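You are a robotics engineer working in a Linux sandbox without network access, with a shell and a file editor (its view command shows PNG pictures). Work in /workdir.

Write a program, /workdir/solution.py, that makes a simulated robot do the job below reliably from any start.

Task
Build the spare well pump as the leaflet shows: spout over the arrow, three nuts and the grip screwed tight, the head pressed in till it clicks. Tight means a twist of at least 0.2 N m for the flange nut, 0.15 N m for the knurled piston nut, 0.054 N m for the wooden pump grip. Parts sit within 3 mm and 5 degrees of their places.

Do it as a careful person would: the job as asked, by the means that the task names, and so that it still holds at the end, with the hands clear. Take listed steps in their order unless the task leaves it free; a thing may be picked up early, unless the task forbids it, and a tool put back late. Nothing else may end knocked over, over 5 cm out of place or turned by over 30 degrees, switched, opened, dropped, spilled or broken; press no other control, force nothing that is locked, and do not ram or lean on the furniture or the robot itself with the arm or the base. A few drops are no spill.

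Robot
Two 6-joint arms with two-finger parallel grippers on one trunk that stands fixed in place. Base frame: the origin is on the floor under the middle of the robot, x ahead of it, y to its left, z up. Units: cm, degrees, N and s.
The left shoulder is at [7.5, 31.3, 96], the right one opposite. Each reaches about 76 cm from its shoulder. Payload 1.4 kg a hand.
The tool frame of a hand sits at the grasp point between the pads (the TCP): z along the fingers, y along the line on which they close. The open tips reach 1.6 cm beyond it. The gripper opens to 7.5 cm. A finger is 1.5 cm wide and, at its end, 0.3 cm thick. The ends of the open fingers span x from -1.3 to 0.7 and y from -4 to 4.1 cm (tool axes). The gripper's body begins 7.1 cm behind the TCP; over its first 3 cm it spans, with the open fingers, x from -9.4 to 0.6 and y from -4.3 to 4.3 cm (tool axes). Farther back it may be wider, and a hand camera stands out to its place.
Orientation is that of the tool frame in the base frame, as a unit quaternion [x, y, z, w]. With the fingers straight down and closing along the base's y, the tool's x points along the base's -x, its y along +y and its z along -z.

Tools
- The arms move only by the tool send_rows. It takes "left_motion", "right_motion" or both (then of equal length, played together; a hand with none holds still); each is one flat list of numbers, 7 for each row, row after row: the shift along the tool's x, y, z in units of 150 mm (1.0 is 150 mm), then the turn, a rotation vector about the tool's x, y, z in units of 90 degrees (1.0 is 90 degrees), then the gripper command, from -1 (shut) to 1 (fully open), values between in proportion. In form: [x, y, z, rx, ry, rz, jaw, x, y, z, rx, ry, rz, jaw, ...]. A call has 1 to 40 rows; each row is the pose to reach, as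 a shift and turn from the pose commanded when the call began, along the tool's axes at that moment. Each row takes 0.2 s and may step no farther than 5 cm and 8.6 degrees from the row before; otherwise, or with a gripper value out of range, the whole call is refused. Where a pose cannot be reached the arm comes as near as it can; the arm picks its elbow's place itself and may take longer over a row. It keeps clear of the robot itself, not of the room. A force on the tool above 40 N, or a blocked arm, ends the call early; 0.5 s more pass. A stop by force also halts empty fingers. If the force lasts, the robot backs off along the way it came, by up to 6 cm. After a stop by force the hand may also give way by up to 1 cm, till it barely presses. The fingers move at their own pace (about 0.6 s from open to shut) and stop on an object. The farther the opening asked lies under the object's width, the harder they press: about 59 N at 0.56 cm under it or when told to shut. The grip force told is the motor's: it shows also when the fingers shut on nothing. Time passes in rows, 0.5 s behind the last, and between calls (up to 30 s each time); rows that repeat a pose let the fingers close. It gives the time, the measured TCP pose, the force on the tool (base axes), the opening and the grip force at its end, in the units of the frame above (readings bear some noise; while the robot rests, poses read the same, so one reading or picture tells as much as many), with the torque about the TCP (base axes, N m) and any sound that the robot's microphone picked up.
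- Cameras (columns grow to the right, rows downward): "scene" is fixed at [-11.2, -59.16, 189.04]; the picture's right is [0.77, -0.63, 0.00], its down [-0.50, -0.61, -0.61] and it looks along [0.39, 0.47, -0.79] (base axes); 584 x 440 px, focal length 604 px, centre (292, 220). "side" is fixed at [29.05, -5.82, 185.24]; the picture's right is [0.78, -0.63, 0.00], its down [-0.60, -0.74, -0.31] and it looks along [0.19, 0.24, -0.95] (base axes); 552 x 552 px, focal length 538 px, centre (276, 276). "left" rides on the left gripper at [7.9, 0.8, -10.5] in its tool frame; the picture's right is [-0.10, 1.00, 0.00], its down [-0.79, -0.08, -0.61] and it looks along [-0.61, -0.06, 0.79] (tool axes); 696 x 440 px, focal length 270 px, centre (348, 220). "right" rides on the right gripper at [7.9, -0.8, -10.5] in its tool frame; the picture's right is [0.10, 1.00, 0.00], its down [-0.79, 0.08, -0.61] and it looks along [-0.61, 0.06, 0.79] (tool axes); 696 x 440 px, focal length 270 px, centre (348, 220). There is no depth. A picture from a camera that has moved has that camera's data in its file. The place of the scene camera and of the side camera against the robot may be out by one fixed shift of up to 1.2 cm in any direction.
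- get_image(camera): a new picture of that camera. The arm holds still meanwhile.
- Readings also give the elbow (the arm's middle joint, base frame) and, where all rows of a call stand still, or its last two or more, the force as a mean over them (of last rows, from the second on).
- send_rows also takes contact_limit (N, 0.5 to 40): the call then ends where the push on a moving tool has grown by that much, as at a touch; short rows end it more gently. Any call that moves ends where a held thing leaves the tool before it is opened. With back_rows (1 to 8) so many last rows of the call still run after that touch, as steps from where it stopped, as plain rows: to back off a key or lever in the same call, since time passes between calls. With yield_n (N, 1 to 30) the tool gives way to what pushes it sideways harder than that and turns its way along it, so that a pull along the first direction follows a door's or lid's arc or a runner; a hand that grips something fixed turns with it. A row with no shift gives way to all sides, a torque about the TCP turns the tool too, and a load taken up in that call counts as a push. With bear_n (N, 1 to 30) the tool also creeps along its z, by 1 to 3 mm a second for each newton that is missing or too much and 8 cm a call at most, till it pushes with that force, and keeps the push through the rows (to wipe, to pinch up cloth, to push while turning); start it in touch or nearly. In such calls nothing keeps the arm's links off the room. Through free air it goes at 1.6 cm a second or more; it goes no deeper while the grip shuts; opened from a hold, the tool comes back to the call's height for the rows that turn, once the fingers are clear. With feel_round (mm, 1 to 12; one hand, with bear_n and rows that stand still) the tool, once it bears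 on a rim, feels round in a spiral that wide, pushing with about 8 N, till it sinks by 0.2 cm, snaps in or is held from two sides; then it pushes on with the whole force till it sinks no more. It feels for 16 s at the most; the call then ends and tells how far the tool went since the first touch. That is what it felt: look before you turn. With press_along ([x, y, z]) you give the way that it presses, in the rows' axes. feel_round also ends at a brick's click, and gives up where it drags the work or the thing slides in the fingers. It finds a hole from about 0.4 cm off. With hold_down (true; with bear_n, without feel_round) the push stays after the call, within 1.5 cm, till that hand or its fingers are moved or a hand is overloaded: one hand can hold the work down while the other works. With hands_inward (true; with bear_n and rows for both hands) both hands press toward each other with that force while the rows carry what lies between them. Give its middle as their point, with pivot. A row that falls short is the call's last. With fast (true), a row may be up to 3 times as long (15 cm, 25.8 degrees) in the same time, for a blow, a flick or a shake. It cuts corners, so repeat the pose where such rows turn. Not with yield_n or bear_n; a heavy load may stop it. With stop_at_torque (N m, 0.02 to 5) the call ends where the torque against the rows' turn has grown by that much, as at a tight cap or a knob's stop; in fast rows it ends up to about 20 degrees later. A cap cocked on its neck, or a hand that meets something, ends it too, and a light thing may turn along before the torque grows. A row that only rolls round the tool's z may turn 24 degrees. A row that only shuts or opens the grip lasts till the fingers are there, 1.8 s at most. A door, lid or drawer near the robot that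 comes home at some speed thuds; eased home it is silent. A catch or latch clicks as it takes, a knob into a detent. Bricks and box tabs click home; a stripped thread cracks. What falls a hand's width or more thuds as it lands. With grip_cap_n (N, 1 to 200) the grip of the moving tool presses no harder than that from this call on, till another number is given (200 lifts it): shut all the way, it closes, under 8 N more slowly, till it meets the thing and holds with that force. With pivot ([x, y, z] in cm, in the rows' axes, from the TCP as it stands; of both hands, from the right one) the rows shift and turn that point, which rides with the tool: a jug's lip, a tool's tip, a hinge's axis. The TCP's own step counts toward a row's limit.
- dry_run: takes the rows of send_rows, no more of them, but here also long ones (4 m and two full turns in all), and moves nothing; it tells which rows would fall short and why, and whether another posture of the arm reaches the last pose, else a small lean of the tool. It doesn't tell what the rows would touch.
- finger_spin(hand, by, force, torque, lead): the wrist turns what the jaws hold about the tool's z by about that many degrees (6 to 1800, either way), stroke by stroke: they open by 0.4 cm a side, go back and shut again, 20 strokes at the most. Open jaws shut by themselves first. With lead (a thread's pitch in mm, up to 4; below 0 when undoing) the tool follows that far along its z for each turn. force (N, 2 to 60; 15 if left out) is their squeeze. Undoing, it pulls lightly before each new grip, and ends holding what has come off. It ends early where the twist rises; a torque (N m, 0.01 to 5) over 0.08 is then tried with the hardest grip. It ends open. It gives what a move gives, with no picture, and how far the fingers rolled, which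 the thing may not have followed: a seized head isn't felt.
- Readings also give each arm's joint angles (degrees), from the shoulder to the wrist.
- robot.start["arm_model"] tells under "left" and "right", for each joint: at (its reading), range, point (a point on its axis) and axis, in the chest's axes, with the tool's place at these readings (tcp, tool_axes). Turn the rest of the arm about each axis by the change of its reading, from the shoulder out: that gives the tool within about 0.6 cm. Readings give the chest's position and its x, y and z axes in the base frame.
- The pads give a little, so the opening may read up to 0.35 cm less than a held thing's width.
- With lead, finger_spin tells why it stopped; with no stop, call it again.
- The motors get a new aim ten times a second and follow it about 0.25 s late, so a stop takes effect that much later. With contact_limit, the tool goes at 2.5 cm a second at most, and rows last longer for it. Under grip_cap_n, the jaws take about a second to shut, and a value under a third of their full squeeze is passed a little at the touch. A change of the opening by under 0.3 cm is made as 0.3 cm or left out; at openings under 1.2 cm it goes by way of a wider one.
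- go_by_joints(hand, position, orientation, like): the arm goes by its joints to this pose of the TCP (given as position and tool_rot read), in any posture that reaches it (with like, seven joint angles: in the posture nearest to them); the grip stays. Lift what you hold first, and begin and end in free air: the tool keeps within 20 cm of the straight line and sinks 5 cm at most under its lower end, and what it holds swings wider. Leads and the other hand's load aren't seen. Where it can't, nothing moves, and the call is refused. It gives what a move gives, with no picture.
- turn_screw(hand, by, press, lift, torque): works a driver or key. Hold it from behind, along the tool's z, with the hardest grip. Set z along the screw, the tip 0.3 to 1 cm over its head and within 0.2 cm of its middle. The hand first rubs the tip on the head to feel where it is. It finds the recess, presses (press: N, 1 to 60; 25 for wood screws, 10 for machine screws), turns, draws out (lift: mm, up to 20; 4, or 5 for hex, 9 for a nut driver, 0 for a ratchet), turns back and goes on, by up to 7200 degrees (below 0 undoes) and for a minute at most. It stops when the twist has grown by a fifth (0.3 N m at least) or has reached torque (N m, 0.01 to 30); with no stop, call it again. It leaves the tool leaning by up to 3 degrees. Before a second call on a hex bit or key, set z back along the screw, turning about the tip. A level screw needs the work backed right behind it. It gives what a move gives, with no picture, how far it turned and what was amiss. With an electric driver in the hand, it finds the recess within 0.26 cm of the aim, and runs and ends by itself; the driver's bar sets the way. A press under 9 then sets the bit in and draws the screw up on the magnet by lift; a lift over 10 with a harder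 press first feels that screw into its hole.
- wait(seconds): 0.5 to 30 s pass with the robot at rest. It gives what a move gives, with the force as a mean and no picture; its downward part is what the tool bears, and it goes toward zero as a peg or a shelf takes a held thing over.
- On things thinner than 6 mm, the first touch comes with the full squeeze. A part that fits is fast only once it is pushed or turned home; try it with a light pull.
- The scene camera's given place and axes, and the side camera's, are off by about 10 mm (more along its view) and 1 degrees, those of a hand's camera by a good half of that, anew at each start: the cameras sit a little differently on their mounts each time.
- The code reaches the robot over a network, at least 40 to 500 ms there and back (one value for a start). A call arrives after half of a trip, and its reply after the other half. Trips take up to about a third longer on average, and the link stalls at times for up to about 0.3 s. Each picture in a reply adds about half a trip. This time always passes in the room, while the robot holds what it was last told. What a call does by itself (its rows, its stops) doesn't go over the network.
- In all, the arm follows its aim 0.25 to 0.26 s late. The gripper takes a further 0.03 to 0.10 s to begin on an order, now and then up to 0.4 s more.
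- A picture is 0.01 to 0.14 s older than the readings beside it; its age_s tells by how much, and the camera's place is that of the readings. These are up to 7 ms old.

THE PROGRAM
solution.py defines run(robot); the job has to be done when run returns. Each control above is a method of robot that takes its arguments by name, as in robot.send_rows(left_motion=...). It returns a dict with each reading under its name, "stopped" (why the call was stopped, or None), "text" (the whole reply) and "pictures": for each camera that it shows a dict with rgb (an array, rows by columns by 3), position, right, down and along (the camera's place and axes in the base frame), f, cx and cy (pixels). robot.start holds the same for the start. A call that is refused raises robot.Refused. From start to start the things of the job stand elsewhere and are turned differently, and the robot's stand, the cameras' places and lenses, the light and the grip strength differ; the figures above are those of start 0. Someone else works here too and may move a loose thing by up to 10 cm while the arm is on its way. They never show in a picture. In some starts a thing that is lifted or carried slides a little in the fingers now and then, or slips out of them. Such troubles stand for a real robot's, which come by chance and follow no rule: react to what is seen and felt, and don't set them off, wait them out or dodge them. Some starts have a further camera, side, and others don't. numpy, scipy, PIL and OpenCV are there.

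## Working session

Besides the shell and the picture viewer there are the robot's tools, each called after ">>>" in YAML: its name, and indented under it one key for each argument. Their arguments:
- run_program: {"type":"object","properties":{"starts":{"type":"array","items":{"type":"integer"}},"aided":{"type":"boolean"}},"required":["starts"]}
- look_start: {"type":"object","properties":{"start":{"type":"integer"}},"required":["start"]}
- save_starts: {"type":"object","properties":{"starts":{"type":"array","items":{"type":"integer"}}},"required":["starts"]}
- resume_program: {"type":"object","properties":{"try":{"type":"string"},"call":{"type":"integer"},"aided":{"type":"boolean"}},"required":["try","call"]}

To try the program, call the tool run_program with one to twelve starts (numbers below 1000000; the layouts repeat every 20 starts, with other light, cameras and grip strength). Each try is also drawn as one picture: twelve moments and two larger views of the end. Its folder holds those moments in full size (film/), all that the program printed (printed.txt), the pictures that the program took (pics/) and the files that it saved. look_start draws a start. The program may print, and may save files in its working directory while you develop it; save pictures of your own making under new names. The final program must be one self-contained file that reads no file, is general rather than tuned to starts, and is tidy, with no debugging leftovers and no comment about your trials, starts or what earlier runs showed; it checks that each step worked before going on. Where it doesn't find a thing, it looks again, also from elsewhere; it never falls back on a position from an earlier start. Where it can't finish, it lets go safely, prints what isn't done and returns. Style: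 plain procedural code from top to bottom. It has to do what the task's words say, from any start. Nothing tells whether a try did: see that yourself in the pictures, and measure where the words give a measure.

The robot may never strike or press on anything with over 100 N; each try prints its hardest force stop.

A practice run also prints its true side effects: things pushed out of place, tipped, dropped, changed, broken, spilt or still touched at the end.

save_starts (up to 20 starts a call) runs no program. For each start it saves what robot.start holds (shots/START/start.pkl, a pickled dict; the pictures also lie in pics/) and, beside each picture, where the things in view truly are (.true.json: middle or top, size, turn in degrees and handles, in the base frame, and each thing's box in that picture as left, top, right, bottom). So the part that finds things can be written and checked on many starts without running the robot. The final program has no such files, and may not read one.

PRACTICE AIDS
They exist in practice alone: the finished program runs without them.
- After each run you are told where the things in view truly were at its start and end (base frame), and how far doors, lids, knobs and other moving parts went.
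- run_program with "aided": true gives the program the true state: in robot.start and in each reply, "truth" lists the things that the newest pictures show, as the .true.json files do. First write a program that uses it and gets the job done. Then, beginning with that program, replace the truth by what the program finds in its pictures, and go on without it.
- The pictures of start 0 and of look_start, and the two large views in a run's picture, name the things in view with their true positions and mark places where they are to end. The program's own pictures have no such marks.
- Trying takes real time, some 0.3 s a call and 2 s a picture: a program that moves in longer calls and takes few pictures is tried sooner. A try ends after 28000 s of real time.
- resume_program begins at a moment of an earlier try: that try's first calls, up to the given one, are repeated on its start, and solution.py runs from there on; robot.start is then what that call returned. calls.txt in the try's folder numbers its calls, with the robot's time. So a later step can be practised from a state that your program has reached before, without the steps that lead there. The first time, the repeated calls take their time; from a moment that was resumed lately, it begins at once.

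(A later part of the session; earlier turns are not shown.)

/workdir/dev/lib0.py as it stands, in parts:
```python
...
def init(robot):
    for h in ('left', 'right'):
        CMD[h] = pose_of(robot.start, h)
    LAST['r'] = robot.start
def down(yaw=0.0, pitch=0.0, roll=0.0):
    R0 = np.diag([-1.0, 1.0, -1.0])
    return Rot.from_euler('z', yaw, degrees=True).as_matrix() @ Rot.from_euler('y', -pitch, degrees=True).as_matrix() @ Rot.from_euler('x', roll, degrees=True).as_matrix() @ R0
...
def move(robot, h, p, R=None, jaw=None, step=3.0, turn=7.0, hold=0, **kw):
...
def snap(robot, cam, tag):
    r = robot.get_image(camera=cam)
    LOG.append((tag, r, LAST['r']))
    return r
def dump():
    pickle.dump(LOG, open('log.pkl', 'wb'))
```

```bash
cd /workdir; cat dev/fitdims.py; cat dev/armerr2.py; cat dev/e5.py; python3 -c "
import pickle; d=pickle.load(open('dev/dims.pkl','rb')); print(type(d)); 
print({k:round(v,2) for k,v in (d[0] if isinstance(d,tuple) else d).items()} if not isinstance(d,dict) or 'pl' in d else d.keys())"
```

```text
import pickle,sys,os
from dims import *
np.set_printoptions(precision=2, suppress=True, linewidth=180)
V,_=pickle.load(open('../runs/005_start1/sfm.pkl','rb'))
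Z=lambda a: spin([0,0,1],a)
objs=[('board',pose([47,2,73.2])),('foot',pose([52.7,2,73.2],Z(180))),('gasket',pose([37,31,74.0],Z(180))),('barrel',pose([53.05,31,73.2],Z(180))),('poppet',pose([46.6,19.7,73.2])),('nut',pose([43.6,12.4,73.2])),('nut',pose([36.2,2.9,73.2])),
 ('knurl',pose([41.3,-11,73.2])),('seal',pose([61.3,-24.3,73.2])),('piston',pose([43.6,-35.5,73.2])),('head',pose([51,-32,73.2])),('grip',pose([38,-30,73.2]))]
for h in ('left','right'):
    st=np.array([cv2.cvtColor(v['rgb'],cv2.COLOR_RGB2GRAY) for v in V if v['h']==h])
    m=(np.percentile(st,90,axis=0)<100).astype(np.uint8); m[:150]=0
    m=cv2.dilate(cv2.morphologyEx(m,cv2.MORPH_CLOSE,np.ones((15,15))),np.ones((7,7)))>0
    for v in V:
        if v['h']==h: v['mask']=m
for i,v in enumerate(V):
    if i in (9,14,23):
        j={9:8,14:13,23:24}[i]; v['Rt']=V[j]['Rt']@V[j]['R'].T@v['R']; v['Ct']=v['c']+V[j]['Ct']-V[j]['c']
    v['T']=pose(v['Ct'],v['Rt']); v['centre']=np.array([v['cx'],v['cy']])-0.5
    v['tone']=cv2.GaussianBlur(np.sqrt(v['rgb'].astype(np.float32)/255),(0,0),0.6)
D=dict(D0); keys=list(D)
if os.path.exists('dims.pkl') and len(sys.argv)>1:
    D1,Ts,objs=pickle.load(open('dims.pkl','rb')); D.update({k:D1[k] for k in D if k in D1})
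    for v,T in zip(V,Ts): v['T']=T
nv,no,nd=len(V),len(objs),len(keys)
o0=[T.copy() for n,T in objs]
for it,sg in enumerate([3,2,2,1.5,1,1,1] if len(sys.argv)>1 else [10,10,8,8,6,6,4,4,3,3,2,2,2,1.5,1.5,1,1,1]):
    M=models(D); usedim=sg<=3
    dM={}
    if usedim:
        for ki,k in enumerate(keys):
            M2=models({**D,k:D[k]+1e-5})
            for n in M:
                if M2[n]['at'].shape==M[n]['at'].shape and np.abs(M2[n]['at']-M[n]['at']).max()>1e-9: dM.setdefault(n,[]).append((ki,(M2[n]['at']-M[n]['at'])/1e-5))
    N=6*nv+6*no+nd; H=np.zeros((N,N)); b=np.zeros(N); bodies=[(M[n],T) for n,T in objs]; allr=[]
    for i,v in enumerate(V):
        for j,(n,T) in enumerate(objs):
            c=contour(v,M[n],T,bodies)
            if len(c['X'])<8: continue
            s,w=edge_shift(v,c,sg); g=pixel_gradient(v,c)
            w=w/(1+(s/(0.6*sg))**2)**2*np.minimum(1,(18/c['depth']))*(3 if n=='board' else 1)
            J=[-g,-np.cross(c['X']-v['T'][:3,3],g),g,np.cross(c['X']-T[:3,3],g)]; cols=list(range(6*i,6*i+6))+list(range(6*nv+6*j,6*nv+6*j+6))
            for ki,d in dM.get(n,[]): J.append(((d[c['idx']]@T[:3,:3].T)*g).sum(1)[:,None]); cols.append(6*nv+6*no+ki)
            J=np.hstack(J); H[np.ix_(cols,cols)]+=J.T@(J*w[:,None]); b[cols]+=J.T@(w*s); allr.append(np.abs(s))
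    pr=np.r_[np.tile([1,1,1,400,400,400],nv),np.concatenate([[1e8]*6 if n=='board' else [1e5 if not usedim else 100]*2+[1e8,1e8,1e8,1e6] for n,T in objs]),np.full(nd,100.)]
    b[-nd:]+=10*np.array([D0[k]-D[k] for k in keys])
    dx=np.linalg.solve(H+np.diag(pr),b)*1.3
    for i,v in enumerate(V): d=dx[6*i:6*i+6]; v['T']=pose(v['T'][:3,3]+d[:3],Rot.from_rotvec(d[3:]).as_matrix()@v['T'][:3,:3])
    for j,(n,T) in enumerate(objs): d=dx[6*nv+6*j:6*nv+6*j+6]; objs[j]=(n,pose(T[:3,3]+d[:3],Rot.from_rotvec(d[3:]).as_matrix()@T[:3,:3]))
    for ki,k in enumerate(keys): D[k]+=dx[6*nv+6*no+ki]
    print(it,sg,np.median(np.concatenate(allr)).round(2),end='; ')
print();print({k:round(float(x),2) for k,x in D.items()})
for n,T in objs: print(n,T[:3,3],end='; ')
pickle.dump((D,[v['T'] for v in V],objs),open('dims.pkl','wb'))
M=models(D)
for k,sel in enumerate(([0,8,10,16],[13,15,27,30],[18,25,29,17])):
    t=[draw(V[i],objs,M,2)[150:,200:1200] for i in sel]
    cv2.imwrite(f'../v/a{k}.png',np.vstack([np.hstack(t[:2]),np.hstack(t[2:])]))
exec(open('armerr.py').read().split("for h in ('left','right'):")[0])
def chain2(h,a,tr):
    T=pose([6,30*SIDE[h],96])@pose(tr[0])
    for k,(off,axis,ang) in enumerate((((0,0,0),(0,0,1),a[0]),((2,0,0),(0,1,0),a[1]),((0,0,26.4),(0,1,0),a[2]-90),((24.5,0,6),(0,1,0),a[3]-90),((0,0,-7.4),(1,0,0),a[4]),((0,0,0),(0,0,1),a[5]))):
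        T=T@pose(off,spin(axis,ang))@pose(tr[k+1])
    return T@pose((-4.4,0,-16.63),np.diag([-1,1,-1.]))
for h in ('left','right'):
    I=[i for i,v in enumerate(V) if v['h']==h and i!=26]
    A=[angles(h,V[i]['last'][h+'_joint angles']) for i in I]; G=[grav(h,a) for a in A]
    def res(x,mode):
        out=[]
        for a,g,i in zip(A,G,I):
            Tn=chain(h,a)[0]; tr=np.zeros((7,3))
            if mode<7: tr[mode]=x[18:21]
            T=chain2(h,a+x[:6]+x[12:18]*g,tr)
            if mode==7:
                T[:3,3]=chain2(h,a+x[:6]*[1,1,1,x[18],x[19],x[20]]+x[12:18]*g,tr)[:3,3]
            T=T@np.linalg.inv(Tn)@pose(V[i]['c'],V[i]['R'])@pose(x[6:9],Rot.from_rotvec(x[9:12],degrees=True).as_matrix())
            out.append(np.r_[Ts[i][:3,3]-T[:3,3],Rot.from_matrix(Ts[i][:3,:3]@T[:3,:3].T).as_rotvec(degrees=True)])
        return np.array(out)
    for mode in range(8):
        f=least_squares(lambda x:np.r_[(res(x,mode)/[.05,.05,.05,.15,.15,.15]).ravel(),x/np.r_[[3]*6,[.6]*6,[.5]*6,[2]*3]],np.zeros(21),loss='soft_l1')
        x=f.x; print(h,mode,round(f.cost,1),'rms',res(x,mode).std(0),'off',x[:6],'mount',x[6:12],'flex',x[12:18],'tr',x[18:21])
def at(robot, h, p, yaw, pitch=0, roll=0, jaw=1.0):
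    R = down(yaw, pitch, roll)
    if margin(h, p, R) < 0:
        print('skip', p); return
    move(robot, h, p, R, step=4.5, turn=8.5, hold=3, jaw=jaw)
    snap(robot, h, 'v')
def run(robot):
    init(robot)
    T = {t['name']: t for t in robot.start['truth']}
    bx = T['pump head']['centre'][0] - 4
    by = T['pump head']['centre'][1] + 34
    for h in ('right', 'left'):
        move(robot, h, [25, 38 * SIDE[h], 100], down())
    for h in ('left', 'right'):
        s = SIDE[h]
        y = by + 14 * s
        for jaw in (1, 0.3, -0.4, -1):
            at(robot, h, [bx - 12, y, 93], -20 * s, -15, jaw=jaw)
        at(robot, h, [bx - 14, y, 99], -80 * s, 0)
        at(robot, h, [bx - 14, y, 99], -105 * s, 30)
        at(robot, h, [bx - 10, y, 95], -80 * s, 55)
        at(robot, h, [bx - 10, y, 95], -20 * s, 55)
        at(robot, h, [bx - 10, y, 95], 35 * s, 45)
        at(robot, h, [bx - 18, y - 8 * s, 99], 50 * s, 0)
        at(robot, h, [bx - 18, y, 102], 0, -20)
        at(robot, h, [bx - 18, y + 15 * s, 102], 0, -20)
        at(robot, h, [bx, y + 10 * s, 97], 0, 25)
        move(robot, h, [25, 38 * SIDE[h], 100], down())
    dump()
<class 'tuple'>
{'pl': np.float64(9.93), 'pw': np.float64(6.12), 'ph': np.float64(1.43), 'fh': np.float64(3.5), 'fw': np.float64(3.06), 'fe': np.float64(1.26), 'fs': np.float64(6.6), 'fr': np.float64(0.31), 'ft': np.float64(6.43), 'fhole': np.float64(1.05), 'ax0': np.float64(3.43), 'ax1': np.float64(5.5), 'aw': np.float64(1.28), 'ir': np.float64(0.92), 'iz': np.float64(2.5), 'il': np.float64(7.48), 'gw': np.float64(3.08), 'ge': np.float64(1.27), 'gh': np.float64(1.9), 'gs': np.float64(0.54), 'ga': np.float64(1.31), 'fa': np.float64(1.33), 'br': np.float64(2.77), 'bi': np.float64(2.22), 'bt': np.float64(0.74), 'bs': np.float64(0.51), 'bh':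 np.float64(12.4), 'sz': np.float64(9.55), 'sr': np.float64(0.92), 'sx': np.float64(7.13), 'sl': np.float64(7.18), 'p0': np.float64(0.86), 'pz1': np.float64(1.54), 'pz2': np.float64(1.94), 'p1': np.float64(1.51), 'p2': np.float64(0.62), 'pz3': np.float64(3.21), 'n0': np.float64(0.78), 'nz': np.float64(0.51), 'n1': np.float64(1.3), 'nh': np.float64(1.55), 'ni': np.float64(0.39), 'k0': np.float64(1.17), 'kz': np.float64(1.06), 'k1': np.float64(1.19), 'kh': np.float64(2.56), 'ki': np.float64(0.36), 's0': np.float64(2.04), 'sh': np.float64(1.22), 'si': np.float64(2.03), 'd0': np.float64(2.02), 'dh': np.float64(1.38), 'rr': np.float64(0.39), 'rh': np.float64(16.29), 'h0': np.float64(2.1), 'hz1': np.float64(0.77), 'hz2': np.float64(1.5), 'h1': np.float64(2.87), 'h2': np.float64(1.03), 'hh': np.float64(2.71), 'hi': np.float64(0.43), 'tr': np.float64(1.07), 'tl': np.float64(4.41), 'tz': np.float64(2.76), 'so': np.float64(0.86)}
```

View /workdir/start0/pics/000_scene.png

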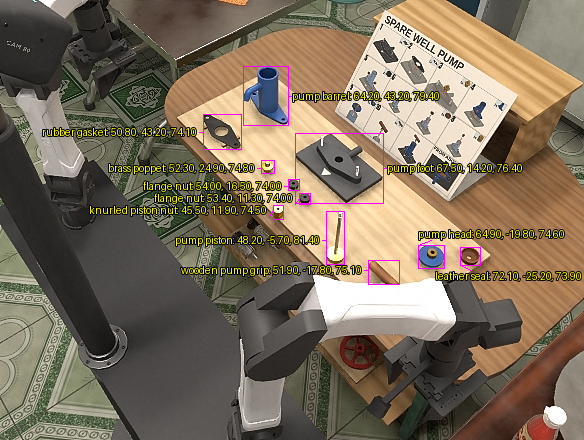

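View /workdir/start0/pics/000_side.png

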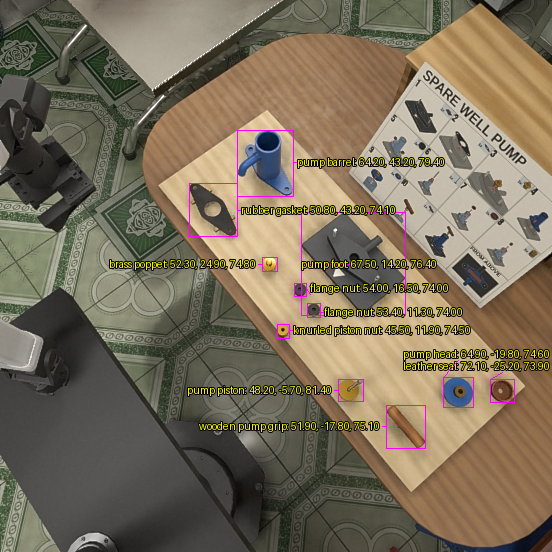

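```bash
cd /workdir; ls -lt v | head -70; ls runs/003_start1 runs/003_start1/pics runs/002_start1/pics | head -60; python3 - <<'E'
import json,glob
for s in range(20):
    T={}
    for f in glob.glob(f'shots/{s}/pics/*.true.json'):
        d=json.load(open(f))
        L=d if isinstance(d,list) else d.get('things',d)
        for t in L:
            T[(t['name'],tuple(t['centre']))]=t
    print(s,' '.join(f"{k[0].split()[-1] if 'knurl' not in k[0] else 'knurl'}({k[1][0]:.0f},{k[1][1]:.0f},{k[1][2]:.1f})" for k in sorted(T)))
print(list(T.values())[:3])
E
```

```text
total 33408
-rw-r--r-- 1 agent agent 3905602 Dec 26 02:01 a2.png
-rw-r--r-- 1 agent agent 3295899 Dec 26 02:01 a1.png
-rw-r--r-- 1 agent agent 3362941 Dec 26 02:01 a0.png
-rw-r--r-- 1 agent agent 1614507 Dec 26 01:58 a.png
-rw-r--r-- 1 agent agent 1970195 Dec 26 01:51 a3.png
-rw-r--r-- 1 agent agent 1041577 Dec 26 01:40 side3.png
-rw-r--r-- 1 agent agent 3201942 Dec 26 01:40 side2.png
-rw-r--r-- 1 agent agent 3270836 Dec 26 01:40 side1.png
-rw-r--r-- 1 agent agent 3294810 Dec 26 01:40 side0.png
-rw-r--r-- 1 agent agent  934092 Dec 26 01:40 scene3.png
-rw-r--r-- 1 agent agent 2746360 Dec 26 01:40 scene2.png
-rw-r--r-- 1 agent agent 2710620 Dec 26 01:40 scene1.png
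-rw-r--r-- 1 agent agent 2828798 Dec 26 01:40 scene0.png
runs/002_start1/pics:
000_left.json
000_left.png
000_right.json
000_right.png
000_scene.json
000_scene.png
000_side.json
000_side.png
003_left.json
003_left.png
006_left.json
006_left.png
008_left.json
008_left.png
010_left.json
010_left.png
012_left.json
012_left.png
015_left.json
015_left.png
020_left.json
020_left.png
024_left.json
024_left.png
029_left.json
029_left.png
034_left.json
034_left.png
039_left.json
039_left.png
043_left.json
043_left.png
050_right.json
050_right.png
055_right.json
055_right.png
059_right.json
059_right.png
064_right.json
064_right.png
069_right.json
069_right.png

runs/003_start1:
calls.txt
film
film.png
pics
printed.txt
solution.py

runs/003_start1/pics:
000_left.json
000_left.png
000_right.json
000_right.png
000_scene.json
000_scene.png
000_side.json
0 poppet(52,25,74.8) nut(53,11,74.0) nut(54,16,74.0) knurl(46,12,74.5) seal(72,-25,73.9) barrel(64,43,79.4) foot(68,14,76.4) head(65,-20,74.6) piston(48,-6,81.4) gasket(51,43,74.1) grip(52,-18,75.1)
1 poppet(47,20,74.8) nut(36,3,74.0) nut(44,12,74.0) knurl(41,-11,74.5) seal(61,-24,73.9) barrel(50,31,79.4) board(47,2,73.2) foot(54,2,76.4) head(51,-32,74.6) piston(44,-36,81.4) gasket(37,31,74.1) grip(38,-30,75.1)
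2 poppet(44,11,74.8) nut(52,21,74.0) nut(53,4,74.0) knurl(38,-14,73.2) seal(46,2,73.9) barrel(60,41,79.4) board(57,12,73.2) foot(64,19,76.4) head(61,-22,74.6) piston(66,-4,81.4) gasket(47,41,74.1) grip(48,-20,75.1)
3 poppet(46,-2,74.8) nut(47,10,74.0) nut(53,1,74.0) knurl(46,-19,74.5) seal(55,-41,73.5) barrel(60,31,79.4) board(57,2,73.2) foot(64,2,76.4) head(61,-32,74.6) piston(70,-27,81.4) gasket(47,31,74.1) grip(48,-30,75.1)
4 poppet(39,-9,73.6) nut(47,10,74.0) nut(49,-2,74.0) knurl(68,15,74.5) seal(42,7,73.9) barrel(60,31,79.4) board(57,2,73.2) foot(62,-0,76.4) head(61,-32,74.6) piston(45,-18,81.4) gasket(47,31,74.1) grip(48,-30,75.1)
5 poppet(47,18,74.8) nut(42,13,74.0) nut(42,4,74.0) knurl(57,-11,74.5) seal(37,-21,73.9) barrel(55,36,79.4) board(52,7,73.2) foot(59,7,76.4) head(56,-27,74.6) piston(46,-6,81.4) gasket(42,36,74.1) grip(43,-25,75.1)
6 poppet(44,24,74.8) nut(41,16,74.0) nut(44,4,74.0) knurl(38,-12,74.5) seal(63,-24,73.9) barrel(55,37,79.4) board(51,8,73.2) foot(56,15,76.4) head(54,-26,74.6) piston(46,-10,81.4) gasket(42,37,74.1) grip(41,-24,75.1)
7 poppet(42,6,74.8) nut(45,12,74.0) nut(47,22,74.0) knurl(54,34,74.5) seal(50,-26,73.4) barrel(55,46,79.4) board(52,17,73.2) foot(59,17,76.4) head(56,-17,74.6) piston(55,0,81.4) gasket(42,46,74.1) grip(43,-15,75.1)
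8 poppet(40,4,74.8) nut(49,12,74.0) nut(50,22,74.0) knurl(55,36,74.5) seal(38,18,73.7) barrel(58,48,79.4) board(55,18,73.2) foot(62,18,76.4) head(59,-16,74.6) piston(62,3,81.4) gasket(45,47,74.1) grip(46,-14,75.1)
9 poppet(33,14,74.8) nut(37,8,74.0) nut(40,-7,74.0) knurl(28,-16,73.3) seal(36,-38,73.9) barrel(49,31,79.4) board(46,2,73.2) foot(52,2,76.4) head(49,-32,74.6) piston(47,-51,73.2) gasket(36,31,74.1) grip(36,-30,75.1)
10 poppet(52,34,74.8) nut(46,24,74.0) nut(47,10,74.0) knurl(62,3,74.5) seal(51,-24,73.7) barrel(54,47,79.4) board(51,18,73.2) foot(57,18,76.4) head(55,-16,74.6) piston(39,24,81.4) gasket(41,47,74.1) grip(42,-14,75.1)
11 poppet(54,26,74.8) nut(41,10,74.0) nut(46,19,74.0) knurl(37,-2,74.5) seal(36,-18,73.9) barrel(54,41,79.4) foot(57,12,76.4) head(54,-22,74.6) piston(36,-28,81.4) gasket(41,41,74.1) grip(41,-20,75.1)
12 poppet(38,-9,74.8) nut(43,4,74.0) nut(43,11,74.0) knurl(33,-30,74.5) seal(30,-13,73.7) barrel(50,31,79.4) board(47,2,73.2) foot(55,-6,76.4) head(51,-32,74.6) piston(58,-34,81.4) gasket(37,31,74.1) grip(38,-30,75.1)
13 poppet(33,7,73.6) nut(43,-5,74.0) nut(53,-4,74.0) knurl(64,-31,74.5) seal(36,-30,73.9) barrel(55,32,79.4) board(52,3,73.2) foot(57,14,76.4) head(55,-31,74.6) piston(63,-20,81.4) gasket(42,32,74.1) grip(42,-28,75.1)
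14 poppet(39,-5,74.8) nut(36,15,74.0) nut(46,20,74.0) knurl(55,22,74.5) seal(46,-31,73.4) barrel(50,41,79.4) board(47,12,73.2) foot(52,9,76.4) head(51,-22,74.6) piston(55,-3,81.4) gasket(37,41,74.1) grip(38,-20,75.1)
15 poppet(55,28,74.8) nut(53,15,74.0) nut(56,10,74.0) knurl(43,31,73.2) seal(68,-26,73.6) barrel(65,46,79.4) foot(69,17,76.4) head(66,-17,74.6) piston(48,-22,81.4) gasket(52,46,74.1) grip(53,-15,75.1)
16 poppet(35,41,73.6) nut(42,15,74.0) nut(47,18,74.0) knurl(52,-15,74.5) seal(40,-5,73.9) barrel(55,41,79.4) board(52,12,73.2) foot(59,15,76.4) head(56,-22,74.6) piston(63,-8,81.4) gasket(42,41,74.1) grip(43,-20,75.1)
17 poppet(34,-14,73.6) nut(42,0,74.0) nut(48,-3,74.0) knurl(56,-18,74.5) seal(65,-24,73.9) barrel(55,31,79.4) board(52,2,73.2) foot(54,12,76.4) head(56,-32,74.6) piston(64,-32,81.4) gasket(42,31,74.1) grip(43,-30,75.1)
18 poppet(34,17,73.6) nut(46,6,74.0) nut(47,-8,74.0) knurl(63,-33,74.5) seal(42,-23,73.9) barrel(55,26,79.4) board(52,-3,73.2) foot(59,-3,76.4) head(56,-37,74.6) piston(55,-23,81.4) gasket(42,26,74.1) grip(43,-35,75.1)
19 poppet(34,15,73.6) nut(45,20,74.0) nut(45,12,74.0) knurl(60,-14,74.5) seal(62,-8,73.9) barrel(54,42,79.4) board(51,13,73.2) foot(57,13,76.4) head(55,-21,74.6) piston(59,-40,73.2) gasket(40,42,74.1) grip(42,-19,75.1)
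[{'name': 'pump foot', 'centre': [57.3, 13.4, 76.4], 'size': [20.0, 13.8, 6.4], 'yaw': -90.0, 'tilt': 0, 'foot_top_z': [73.2, 79.6], 'box': [288, 195, 414, 271]}, {'name': 'rubber gasket', 'centre': [40.5, 42.3, 74.1], 'size': [15.8, 6.0, 0.3], 'yaw': -90.0, 'tilt': 0, 'foot_top_z': [74.0, 74.3], 'box': [517, 96, 671, 148]}, {'name': 'brass poppet', 'centre': [33.5, 15.0, 73.6], 'size': [3.1, 3.1, 3.3], 'yaw': 135.0, 'tilt': 0, 'foot_top_z': [72.0, 75.3], 'box': [334, 54, 363, 87]}]
```

```bash
cd /workdir; ls runs/003_start1/pics/*.png runs/002_start1/pics/*.png | tr '\n' ' '; python3 - <<'E'
import cv2,glob,numpy as np
fs=sorted(glob.glob('runs/003_start1/pics/*.png'))[4:]+sorted(glob.glob('runs/002_start1/pics/*.png'))[4:]
t=[]
for f in fs:
    im=cv2.resize(cv2.imread(f),(348,220))[::-1,::-1].copy()
    cv2.putText(im,f[5:8]+f[-13:-4],(5,15),0,0.5,(0,0,255),1); t.append(im)
while len(t)%5: t.append(t[0]*0)
cv2.imwrite('v/a.png',np.vstack([np.hstack(t[i:i+5]) for i in range(0,len(t),5)]))
E
```

```text
runs/002_start1/pics/000_left.png runs/002_start1/pics/000_right.png runs/002_start1/pics/000_scene.png runs/002_start1/pics/000_side.png runs/002_start1/pics/003_left.png runs/002_start1/pics/006_left.png runs/002_start1/pics/008_left.png runs/002_start1/pics/010_left.png runs/002_start1/pics/012_left.png runs/002_start1/pics/015_left.png runs/002_start1/pics/020_left.png runs/002_start1/pics/024_left.png runs/002_start1/pics/029_left.png runs/002_start1/pics/034_left.png runs/002_start1/pics/039_left.png runs/002_start1/pics/043_left.png runs/002_start1/pics/050_right.png runs/002_start1/pics/055_right.png runs/002_start1/pics/059_right.png runs/002_start1/pics/064_right.png runs/002_start1/pics/069_right.png runs/003_start1/pics/000_left.png runs/003_start1/pics/000_right.png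 runs/003_start1/pics/000_scene.png runs/003_start1/pics/000_side.png runs/003_start1/pics/003_left.png 
```

View /workdir/v/a.png

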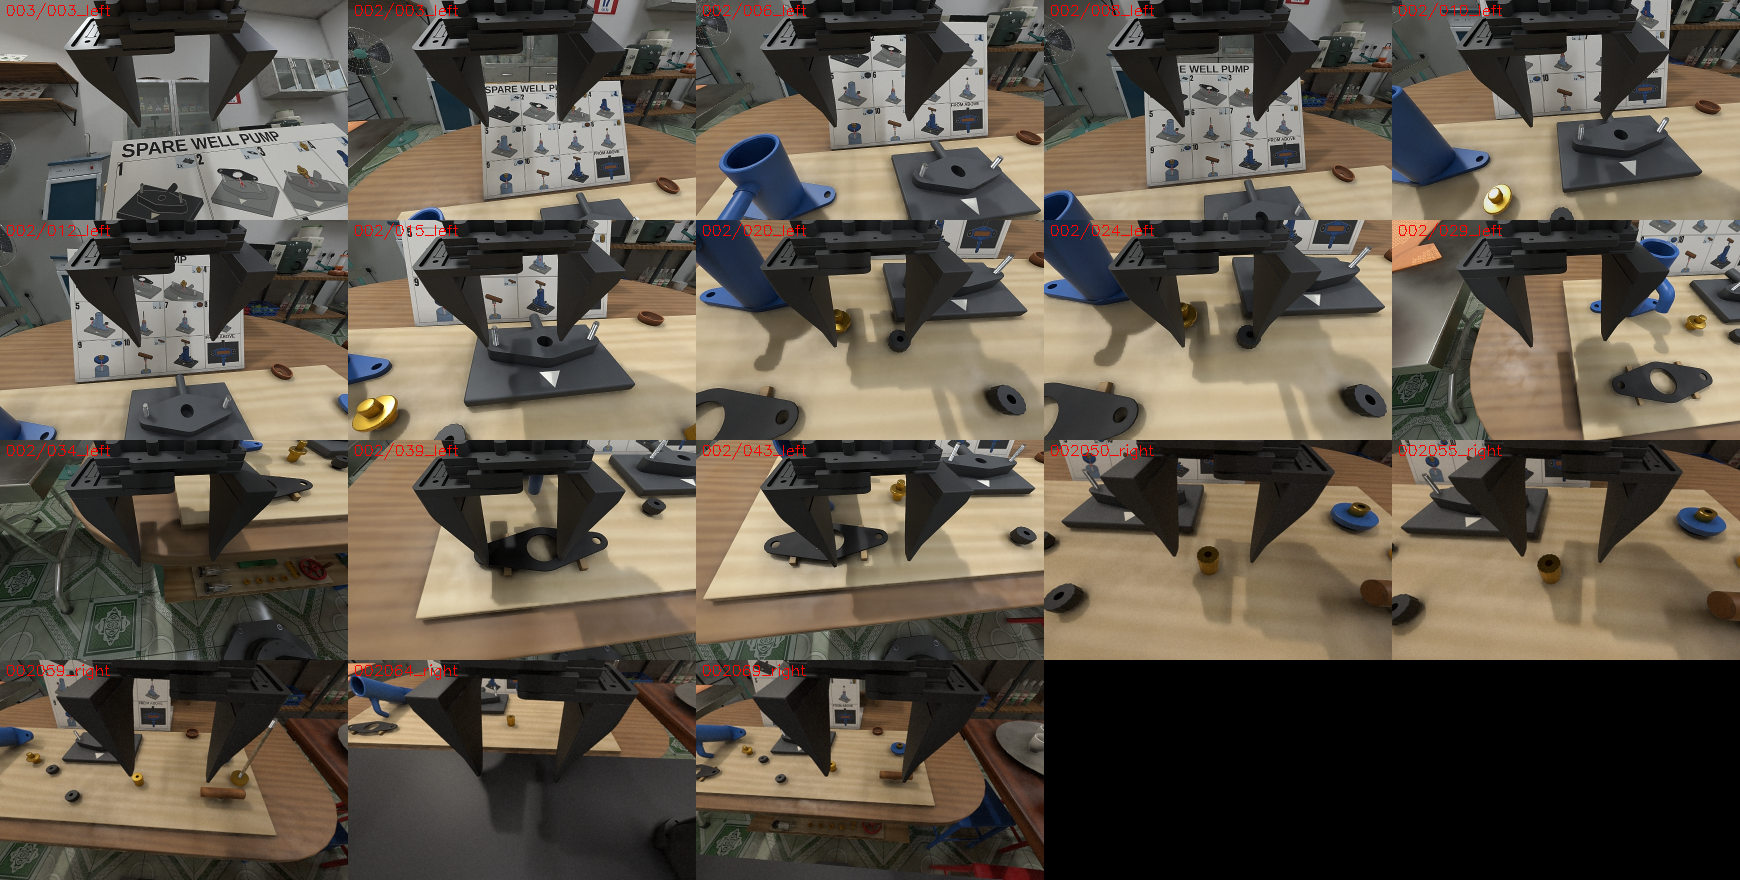

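```bash
cd /workdir; python3 - <<'E'
import cv2,numpy as np
a=cv2.imread('runs/002_start1/pics/012_left.png')[::-1,::-1]
b=cv2.imread('runs/002_start1/pics/003_left.png')[::-1,::-1]
a=cv2.resize(a[130:330,130:500],None,fx=4.2,fy=4.2,interpolation=cv2.INTER_LANCZOS4)
b=cv2.resize(b[170:400,240:610],None,fx=4.2,fy=4.2,interpolation=cv2.INTER_LANCZOS4)
cv2.imwrite('v/a.png',np.vstack([a,b]))
E
```

```text
(no output)
```

View /workdir/v/a.png

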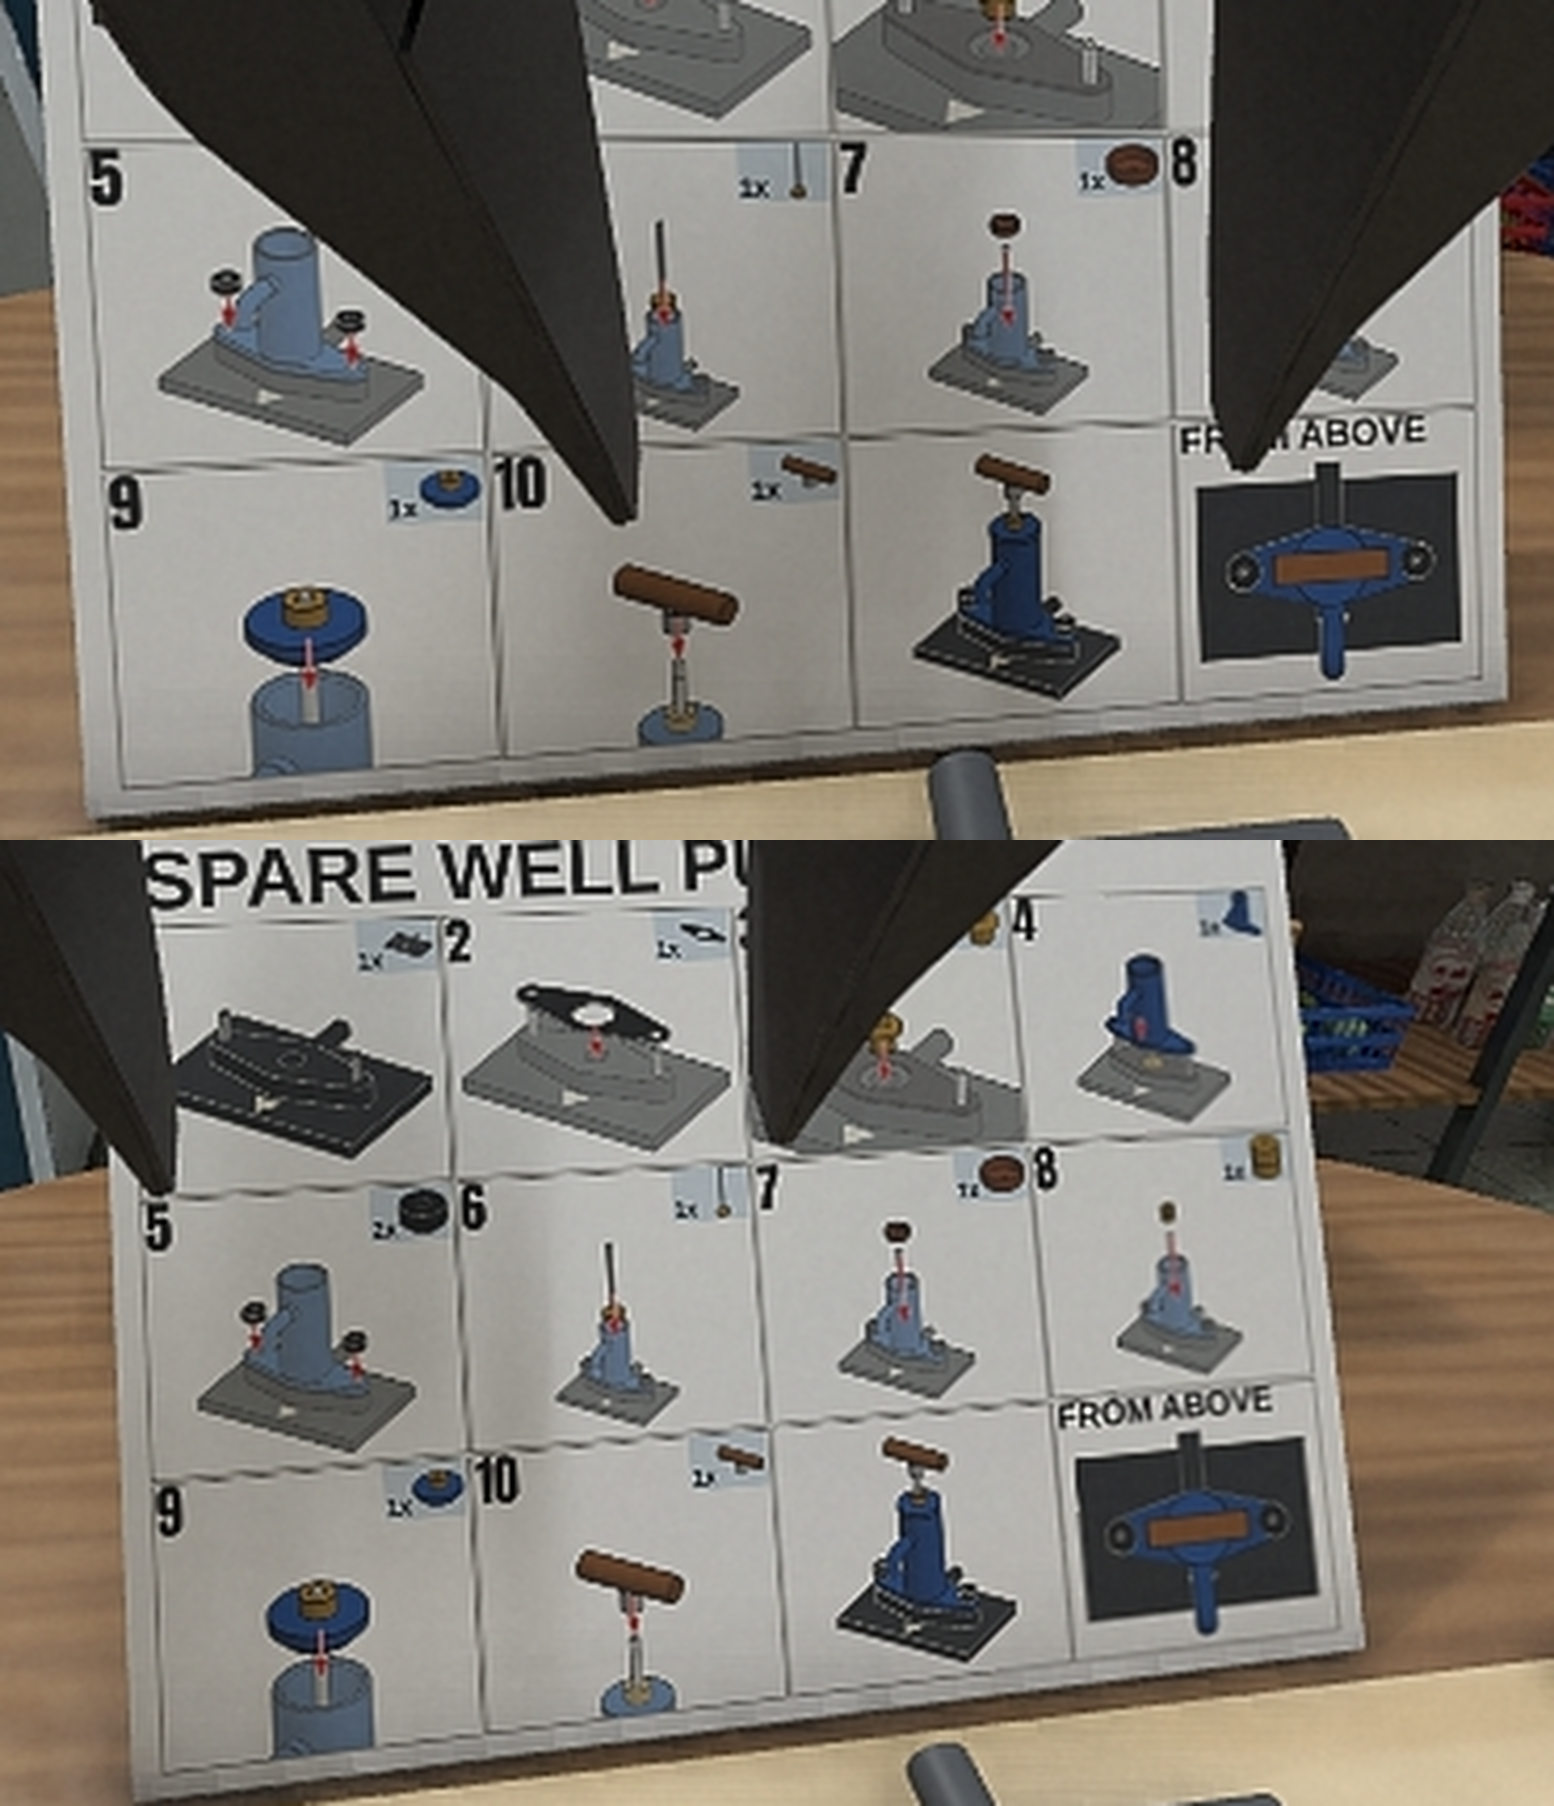

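```bash
cd /workdir; cat > dev/e6.py <<'E'
def run(robot):
    init(robot)
    move(robot, 'right', [25, -40, 108], down(20, 30), step=4.5, turn=8.5)
    move(robot, 'left', [25, 35, 108], down(-20, 30), step=4.5, turn=8.5)
    move(robot, 'right', [32, -16, 116], down(70, 70), step=4.5, turn=8.5, hold=2)
    for p, R, jaw in (([38, 8, 104], down(0, 45), 1), ([38, 8, 104], down(-10, 80), -0.3), ([33, 2, 100], down(-75, 20), -0.3), ([33, 2, 100], down(-75, 20), 1), ([33, 0, 104], down(-80, 90), 1), ([33, 0, 104], down(-80, 90), -1), ([33, 10, 98], down(40, 10), -0.3), ([33, 8, 98], down(-20, 0), -0.3)):
        move(robot, 'left', p, R, step=4.5, turn=8.5, hold=4, jaw=jaw)
        snap(robot, 'right', 'v')
    dump()
E
cat dev/lib0.py dev/e6.py > solution.py
python3 - <<'E'
import pickle,cv2,numpy as np
L=pickle.load(open('runs/007_start7/log.pkl','rb'))
t=[]
for tag,r,last in L[:4]:
    im=r['pictures']['left']['rgb'][::-1,::-1,::-1]
    im=(255*(im/255.)**0.6).astype(np.uint8)
    print(last['left_finger_gap'], r['pictures']['left']['f'])
    t.append(cv2.resize(im[:270,120:570],None,fx=2,fy=2,interpolation=cv2.INTER_CUBIC))
cv2.imwrite('v/a.png',np.vstack([np.hstack(t[:2]),np.hstack(t[2:])]))
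E
```

```text
7.5 269.8
4.9 269.8
2.3 269.8
0.0 269.8
```

View /workdir/v/a.png

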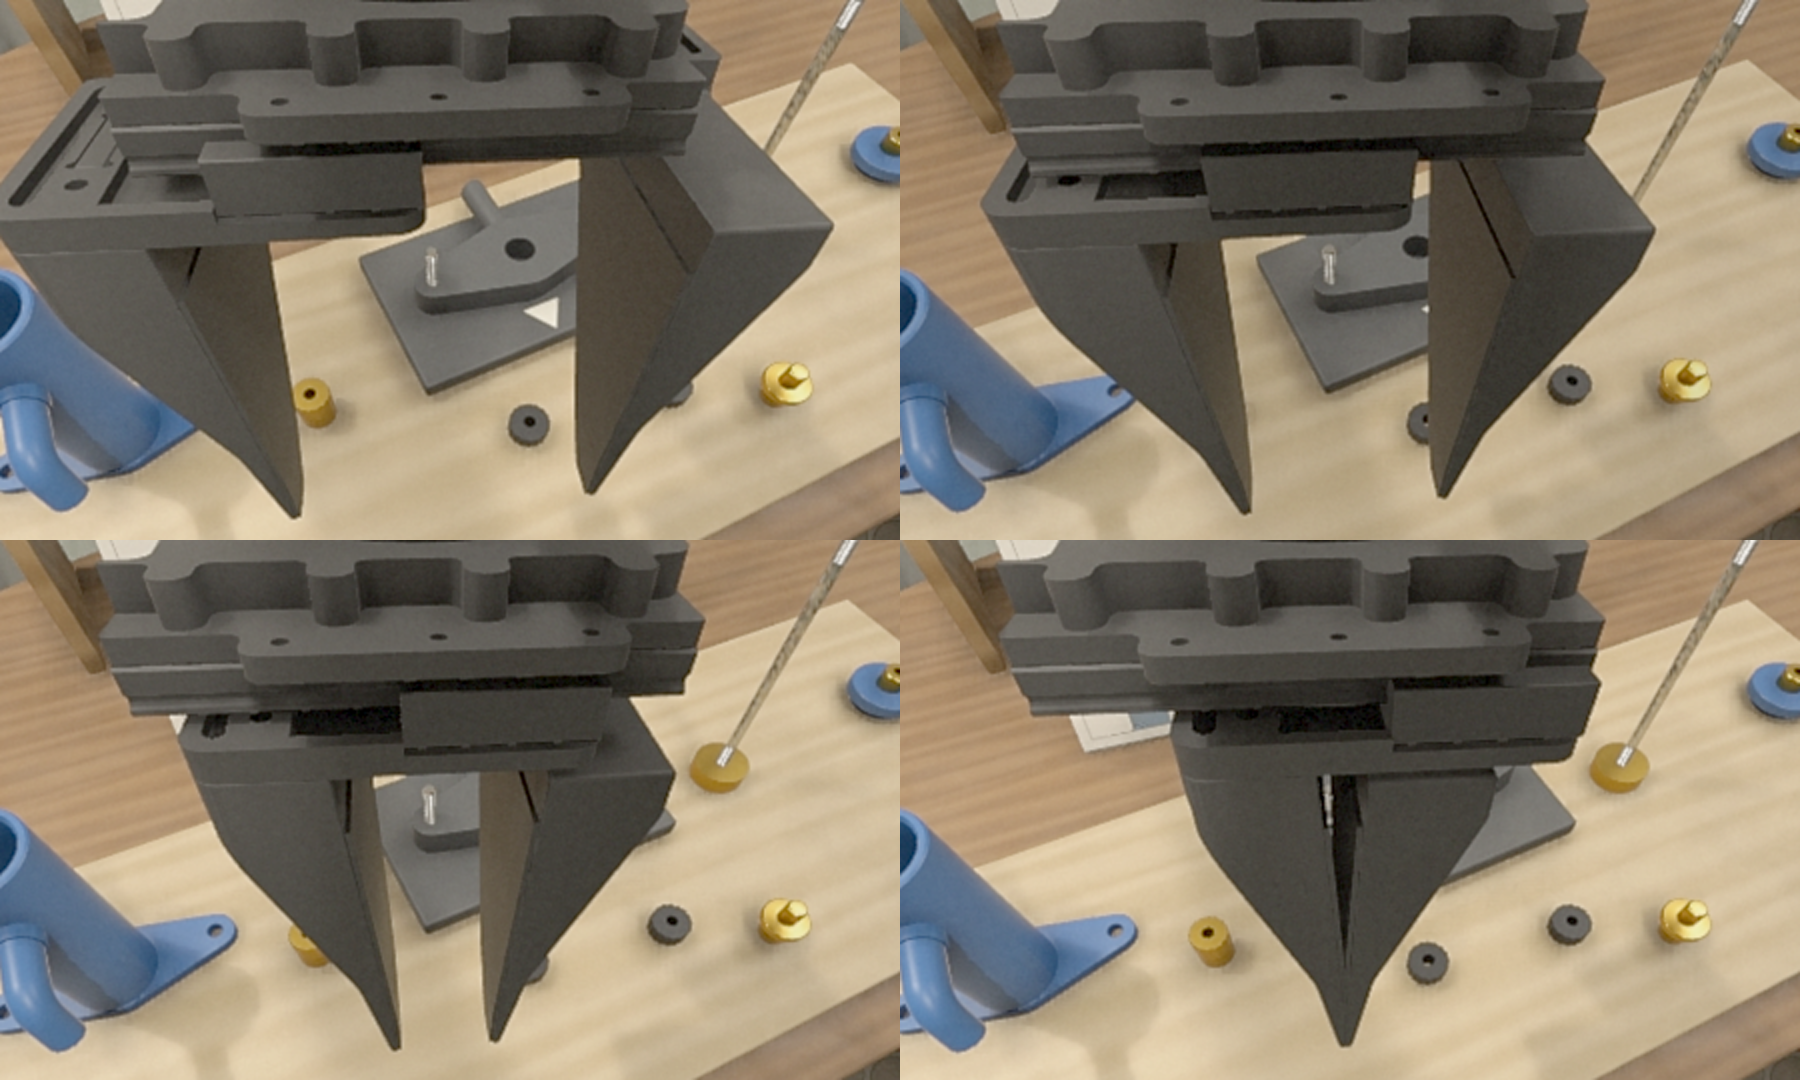

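>>> run_program:
  starts: [0]

```text
start 0: the program ran to its end; ended at 37 s after 19 calls; force stops 0; side effects: none; picture: runs/008_start0/film.png
truly, at the start (base frame, cm): pump foot middle [67.5, 14.2, 76.4], turned -90.0 degrees; rubber gasket middle [50.8, 43.2, 74.1], turned -90.0 degrees; brass poppet middle [52.3, 24.9, 74.8], turned -108.0 degrees; pump barrel middle [64.2, 43.2, 79.4], turned -90.0 degrees; pump piston middle [48.2, -5.7, 81.4], turned -138.0 degrees; leather seal middle [72.1, -25.2, 73.9], turned -173.0 degrees; flange nut middle [54.0, 16.5, 74.0], turned -28.0 degrees; flange nut middle [53.4, 11.3, 74.0], turned -80.0 degrees; knurled piston nut middle [45.5, 11.9, 74.5], turned -82.0 degrees; pump head middle [64.9, -19.8, 74.6], turned -90.0 degrees; wooden pump grip middle [51.9, -17.8, 75.1], turned -90.0 degrees
truly, at the end (base frame, cm): pump foot middle [67.5, 14.2, 76.4], turned -90.0 degrees; rubber gasket middle [50.8, 43.2, 74.1], turned -90.0 degrees; brass poppet middle [52.3, 24.9, 74.8], turned -108.0 degrees; pump barrel middle [64.2, 43.2, 79.4], turned -90.0 degrees; pump piston middle [48.2, -5.7, 81.4], turned -138.0 degrees; leather seal middle [72.1, -25.2, 73.9], turned -173.0 degrees; flange nut middle [54.0, 16.5, 74.0], turned -28.0 degrees; flange nut middle [53.4, 11.3, 74.0], turned -80.0 degrees; knurled piston nut middle [45.5, 11.9, 74.5], turned -82.0 degrees; pump head middle [64.9, -19.8, 74.6], turned -90.0 degrees; wooden pump grip middle [51.9, -17.8, 75.1], turned -90.0 degrees; pump board middle [60.9, 14.2, 73.2], turned -90.0 degrees
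right cmd [ 25. -40. 108.] err [-0.03 -0.12 -0.03] rot [-0.17  0.2  -0.36] F [0.3, 0.8, -1.9] T [-0.03, -0.02, -0.08] gap 7.49 t 1.8 []
left cmd [ 25.  35. 108.] err [0.11 0.05 0.  ] rot [0.32 0.07 0.18] F [0.5, 1.3, 0.9] T [0.01, -0.01, -0.03] gap 7.49 t 3.8 []
right cmd [ 32. -16. 116.] err [ 0.03 -0.07 -0.06] rot [-0.19 -0.07 -0.15] F [0.2, -0.6, -0.3] T [0.0, 0.01, 0.0] gap 7.49 t 6.6 []
left cmd [ 38.   8. 104.] err [-0.02  0.13  0.  ] rot [-0.02  0.33 -0.26] F [-1.2, 0.4, -0.6] T [0.01, 0.0, 0.01] gap 7.49 t 9.7 []
left cmd [ 38.   8. 104.] err [-0.08 -0.07 -0.05] rot [-0.07  0.19 -0.26] F [2.0, -1.1, 0.1] T [-0.01, -0.02, 0.0] gap 2.62 t 12.9 []
left cmd [ 33.   2. 100.] err [-0.01  0.1  -0.06] rot [ 0.06 -0.18  0.29] F [0.2, 0.0, 0.0] T [0.0, 0.02, 0.0] gap 2.62 t 17.3 []
left cmd [ 33.   2. 100.] err [-0.03  0.04 -0.04] rot [-0.19 -0.15  0.21] F [0.4, -0.3, 0.7] T [0.03, -0.01, 0.02] gap 7.49 t 20.2 []
left cmd [ 33.   0. 104.] err [ 0.06 -0.04  0.13] rot [ 0.13 -0.22  0.21] F [-0.1, 0.2, 1.1] T [-0.01, -0.04, 0.02] gap 7.49 t 24.3 []
left cmd [ 33.   0. 104.] err [ 0.   -0.01 -0.01] rot [ 0.06 -0.05  0.04] F [0.1, 0.0, 0.1] T [-0.02, -0.01, -0.01] gap 0.0 t 27.3 []
left cmd [33. 10. 98.] err [-0.03  0.05  0.07] rot [ 0.01 -0.24 -0.23] F [-1.4, 1.4, -1.0] T [0.02, -0.03, -0.04] gap 2.59 t 32.8 []
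left cmd [33.  8. 98.] err [0.07 0.03 0.01] rot [ 0.11 -0.02 -0.04] F [0.4, -0.8, 0.1] T [0.01, -0.01, 0.02] gap 2.59 t 36.5 []
```

```bash
cd /workdir; python3 - <<'E'
import pickle,cv2,numpy as np
L=pickle.load(open('runs/008_start0/log.pkl','rb'))
t=[]
for tag,r,last in L:
    im=r['pictures']['right']['rgb'][::-1,::-1,::-1]
    im=(255*(im/255.)**0.6).astype(np.uint8)
    t.append(im[100:,100:600])
t.append(t[0]*0)
cv2.imwrite('v/a.png',np.vstack([np.hstack(t[i:i+3]) for i in (0,3,6)]))
E
```

```text
(no output)
```

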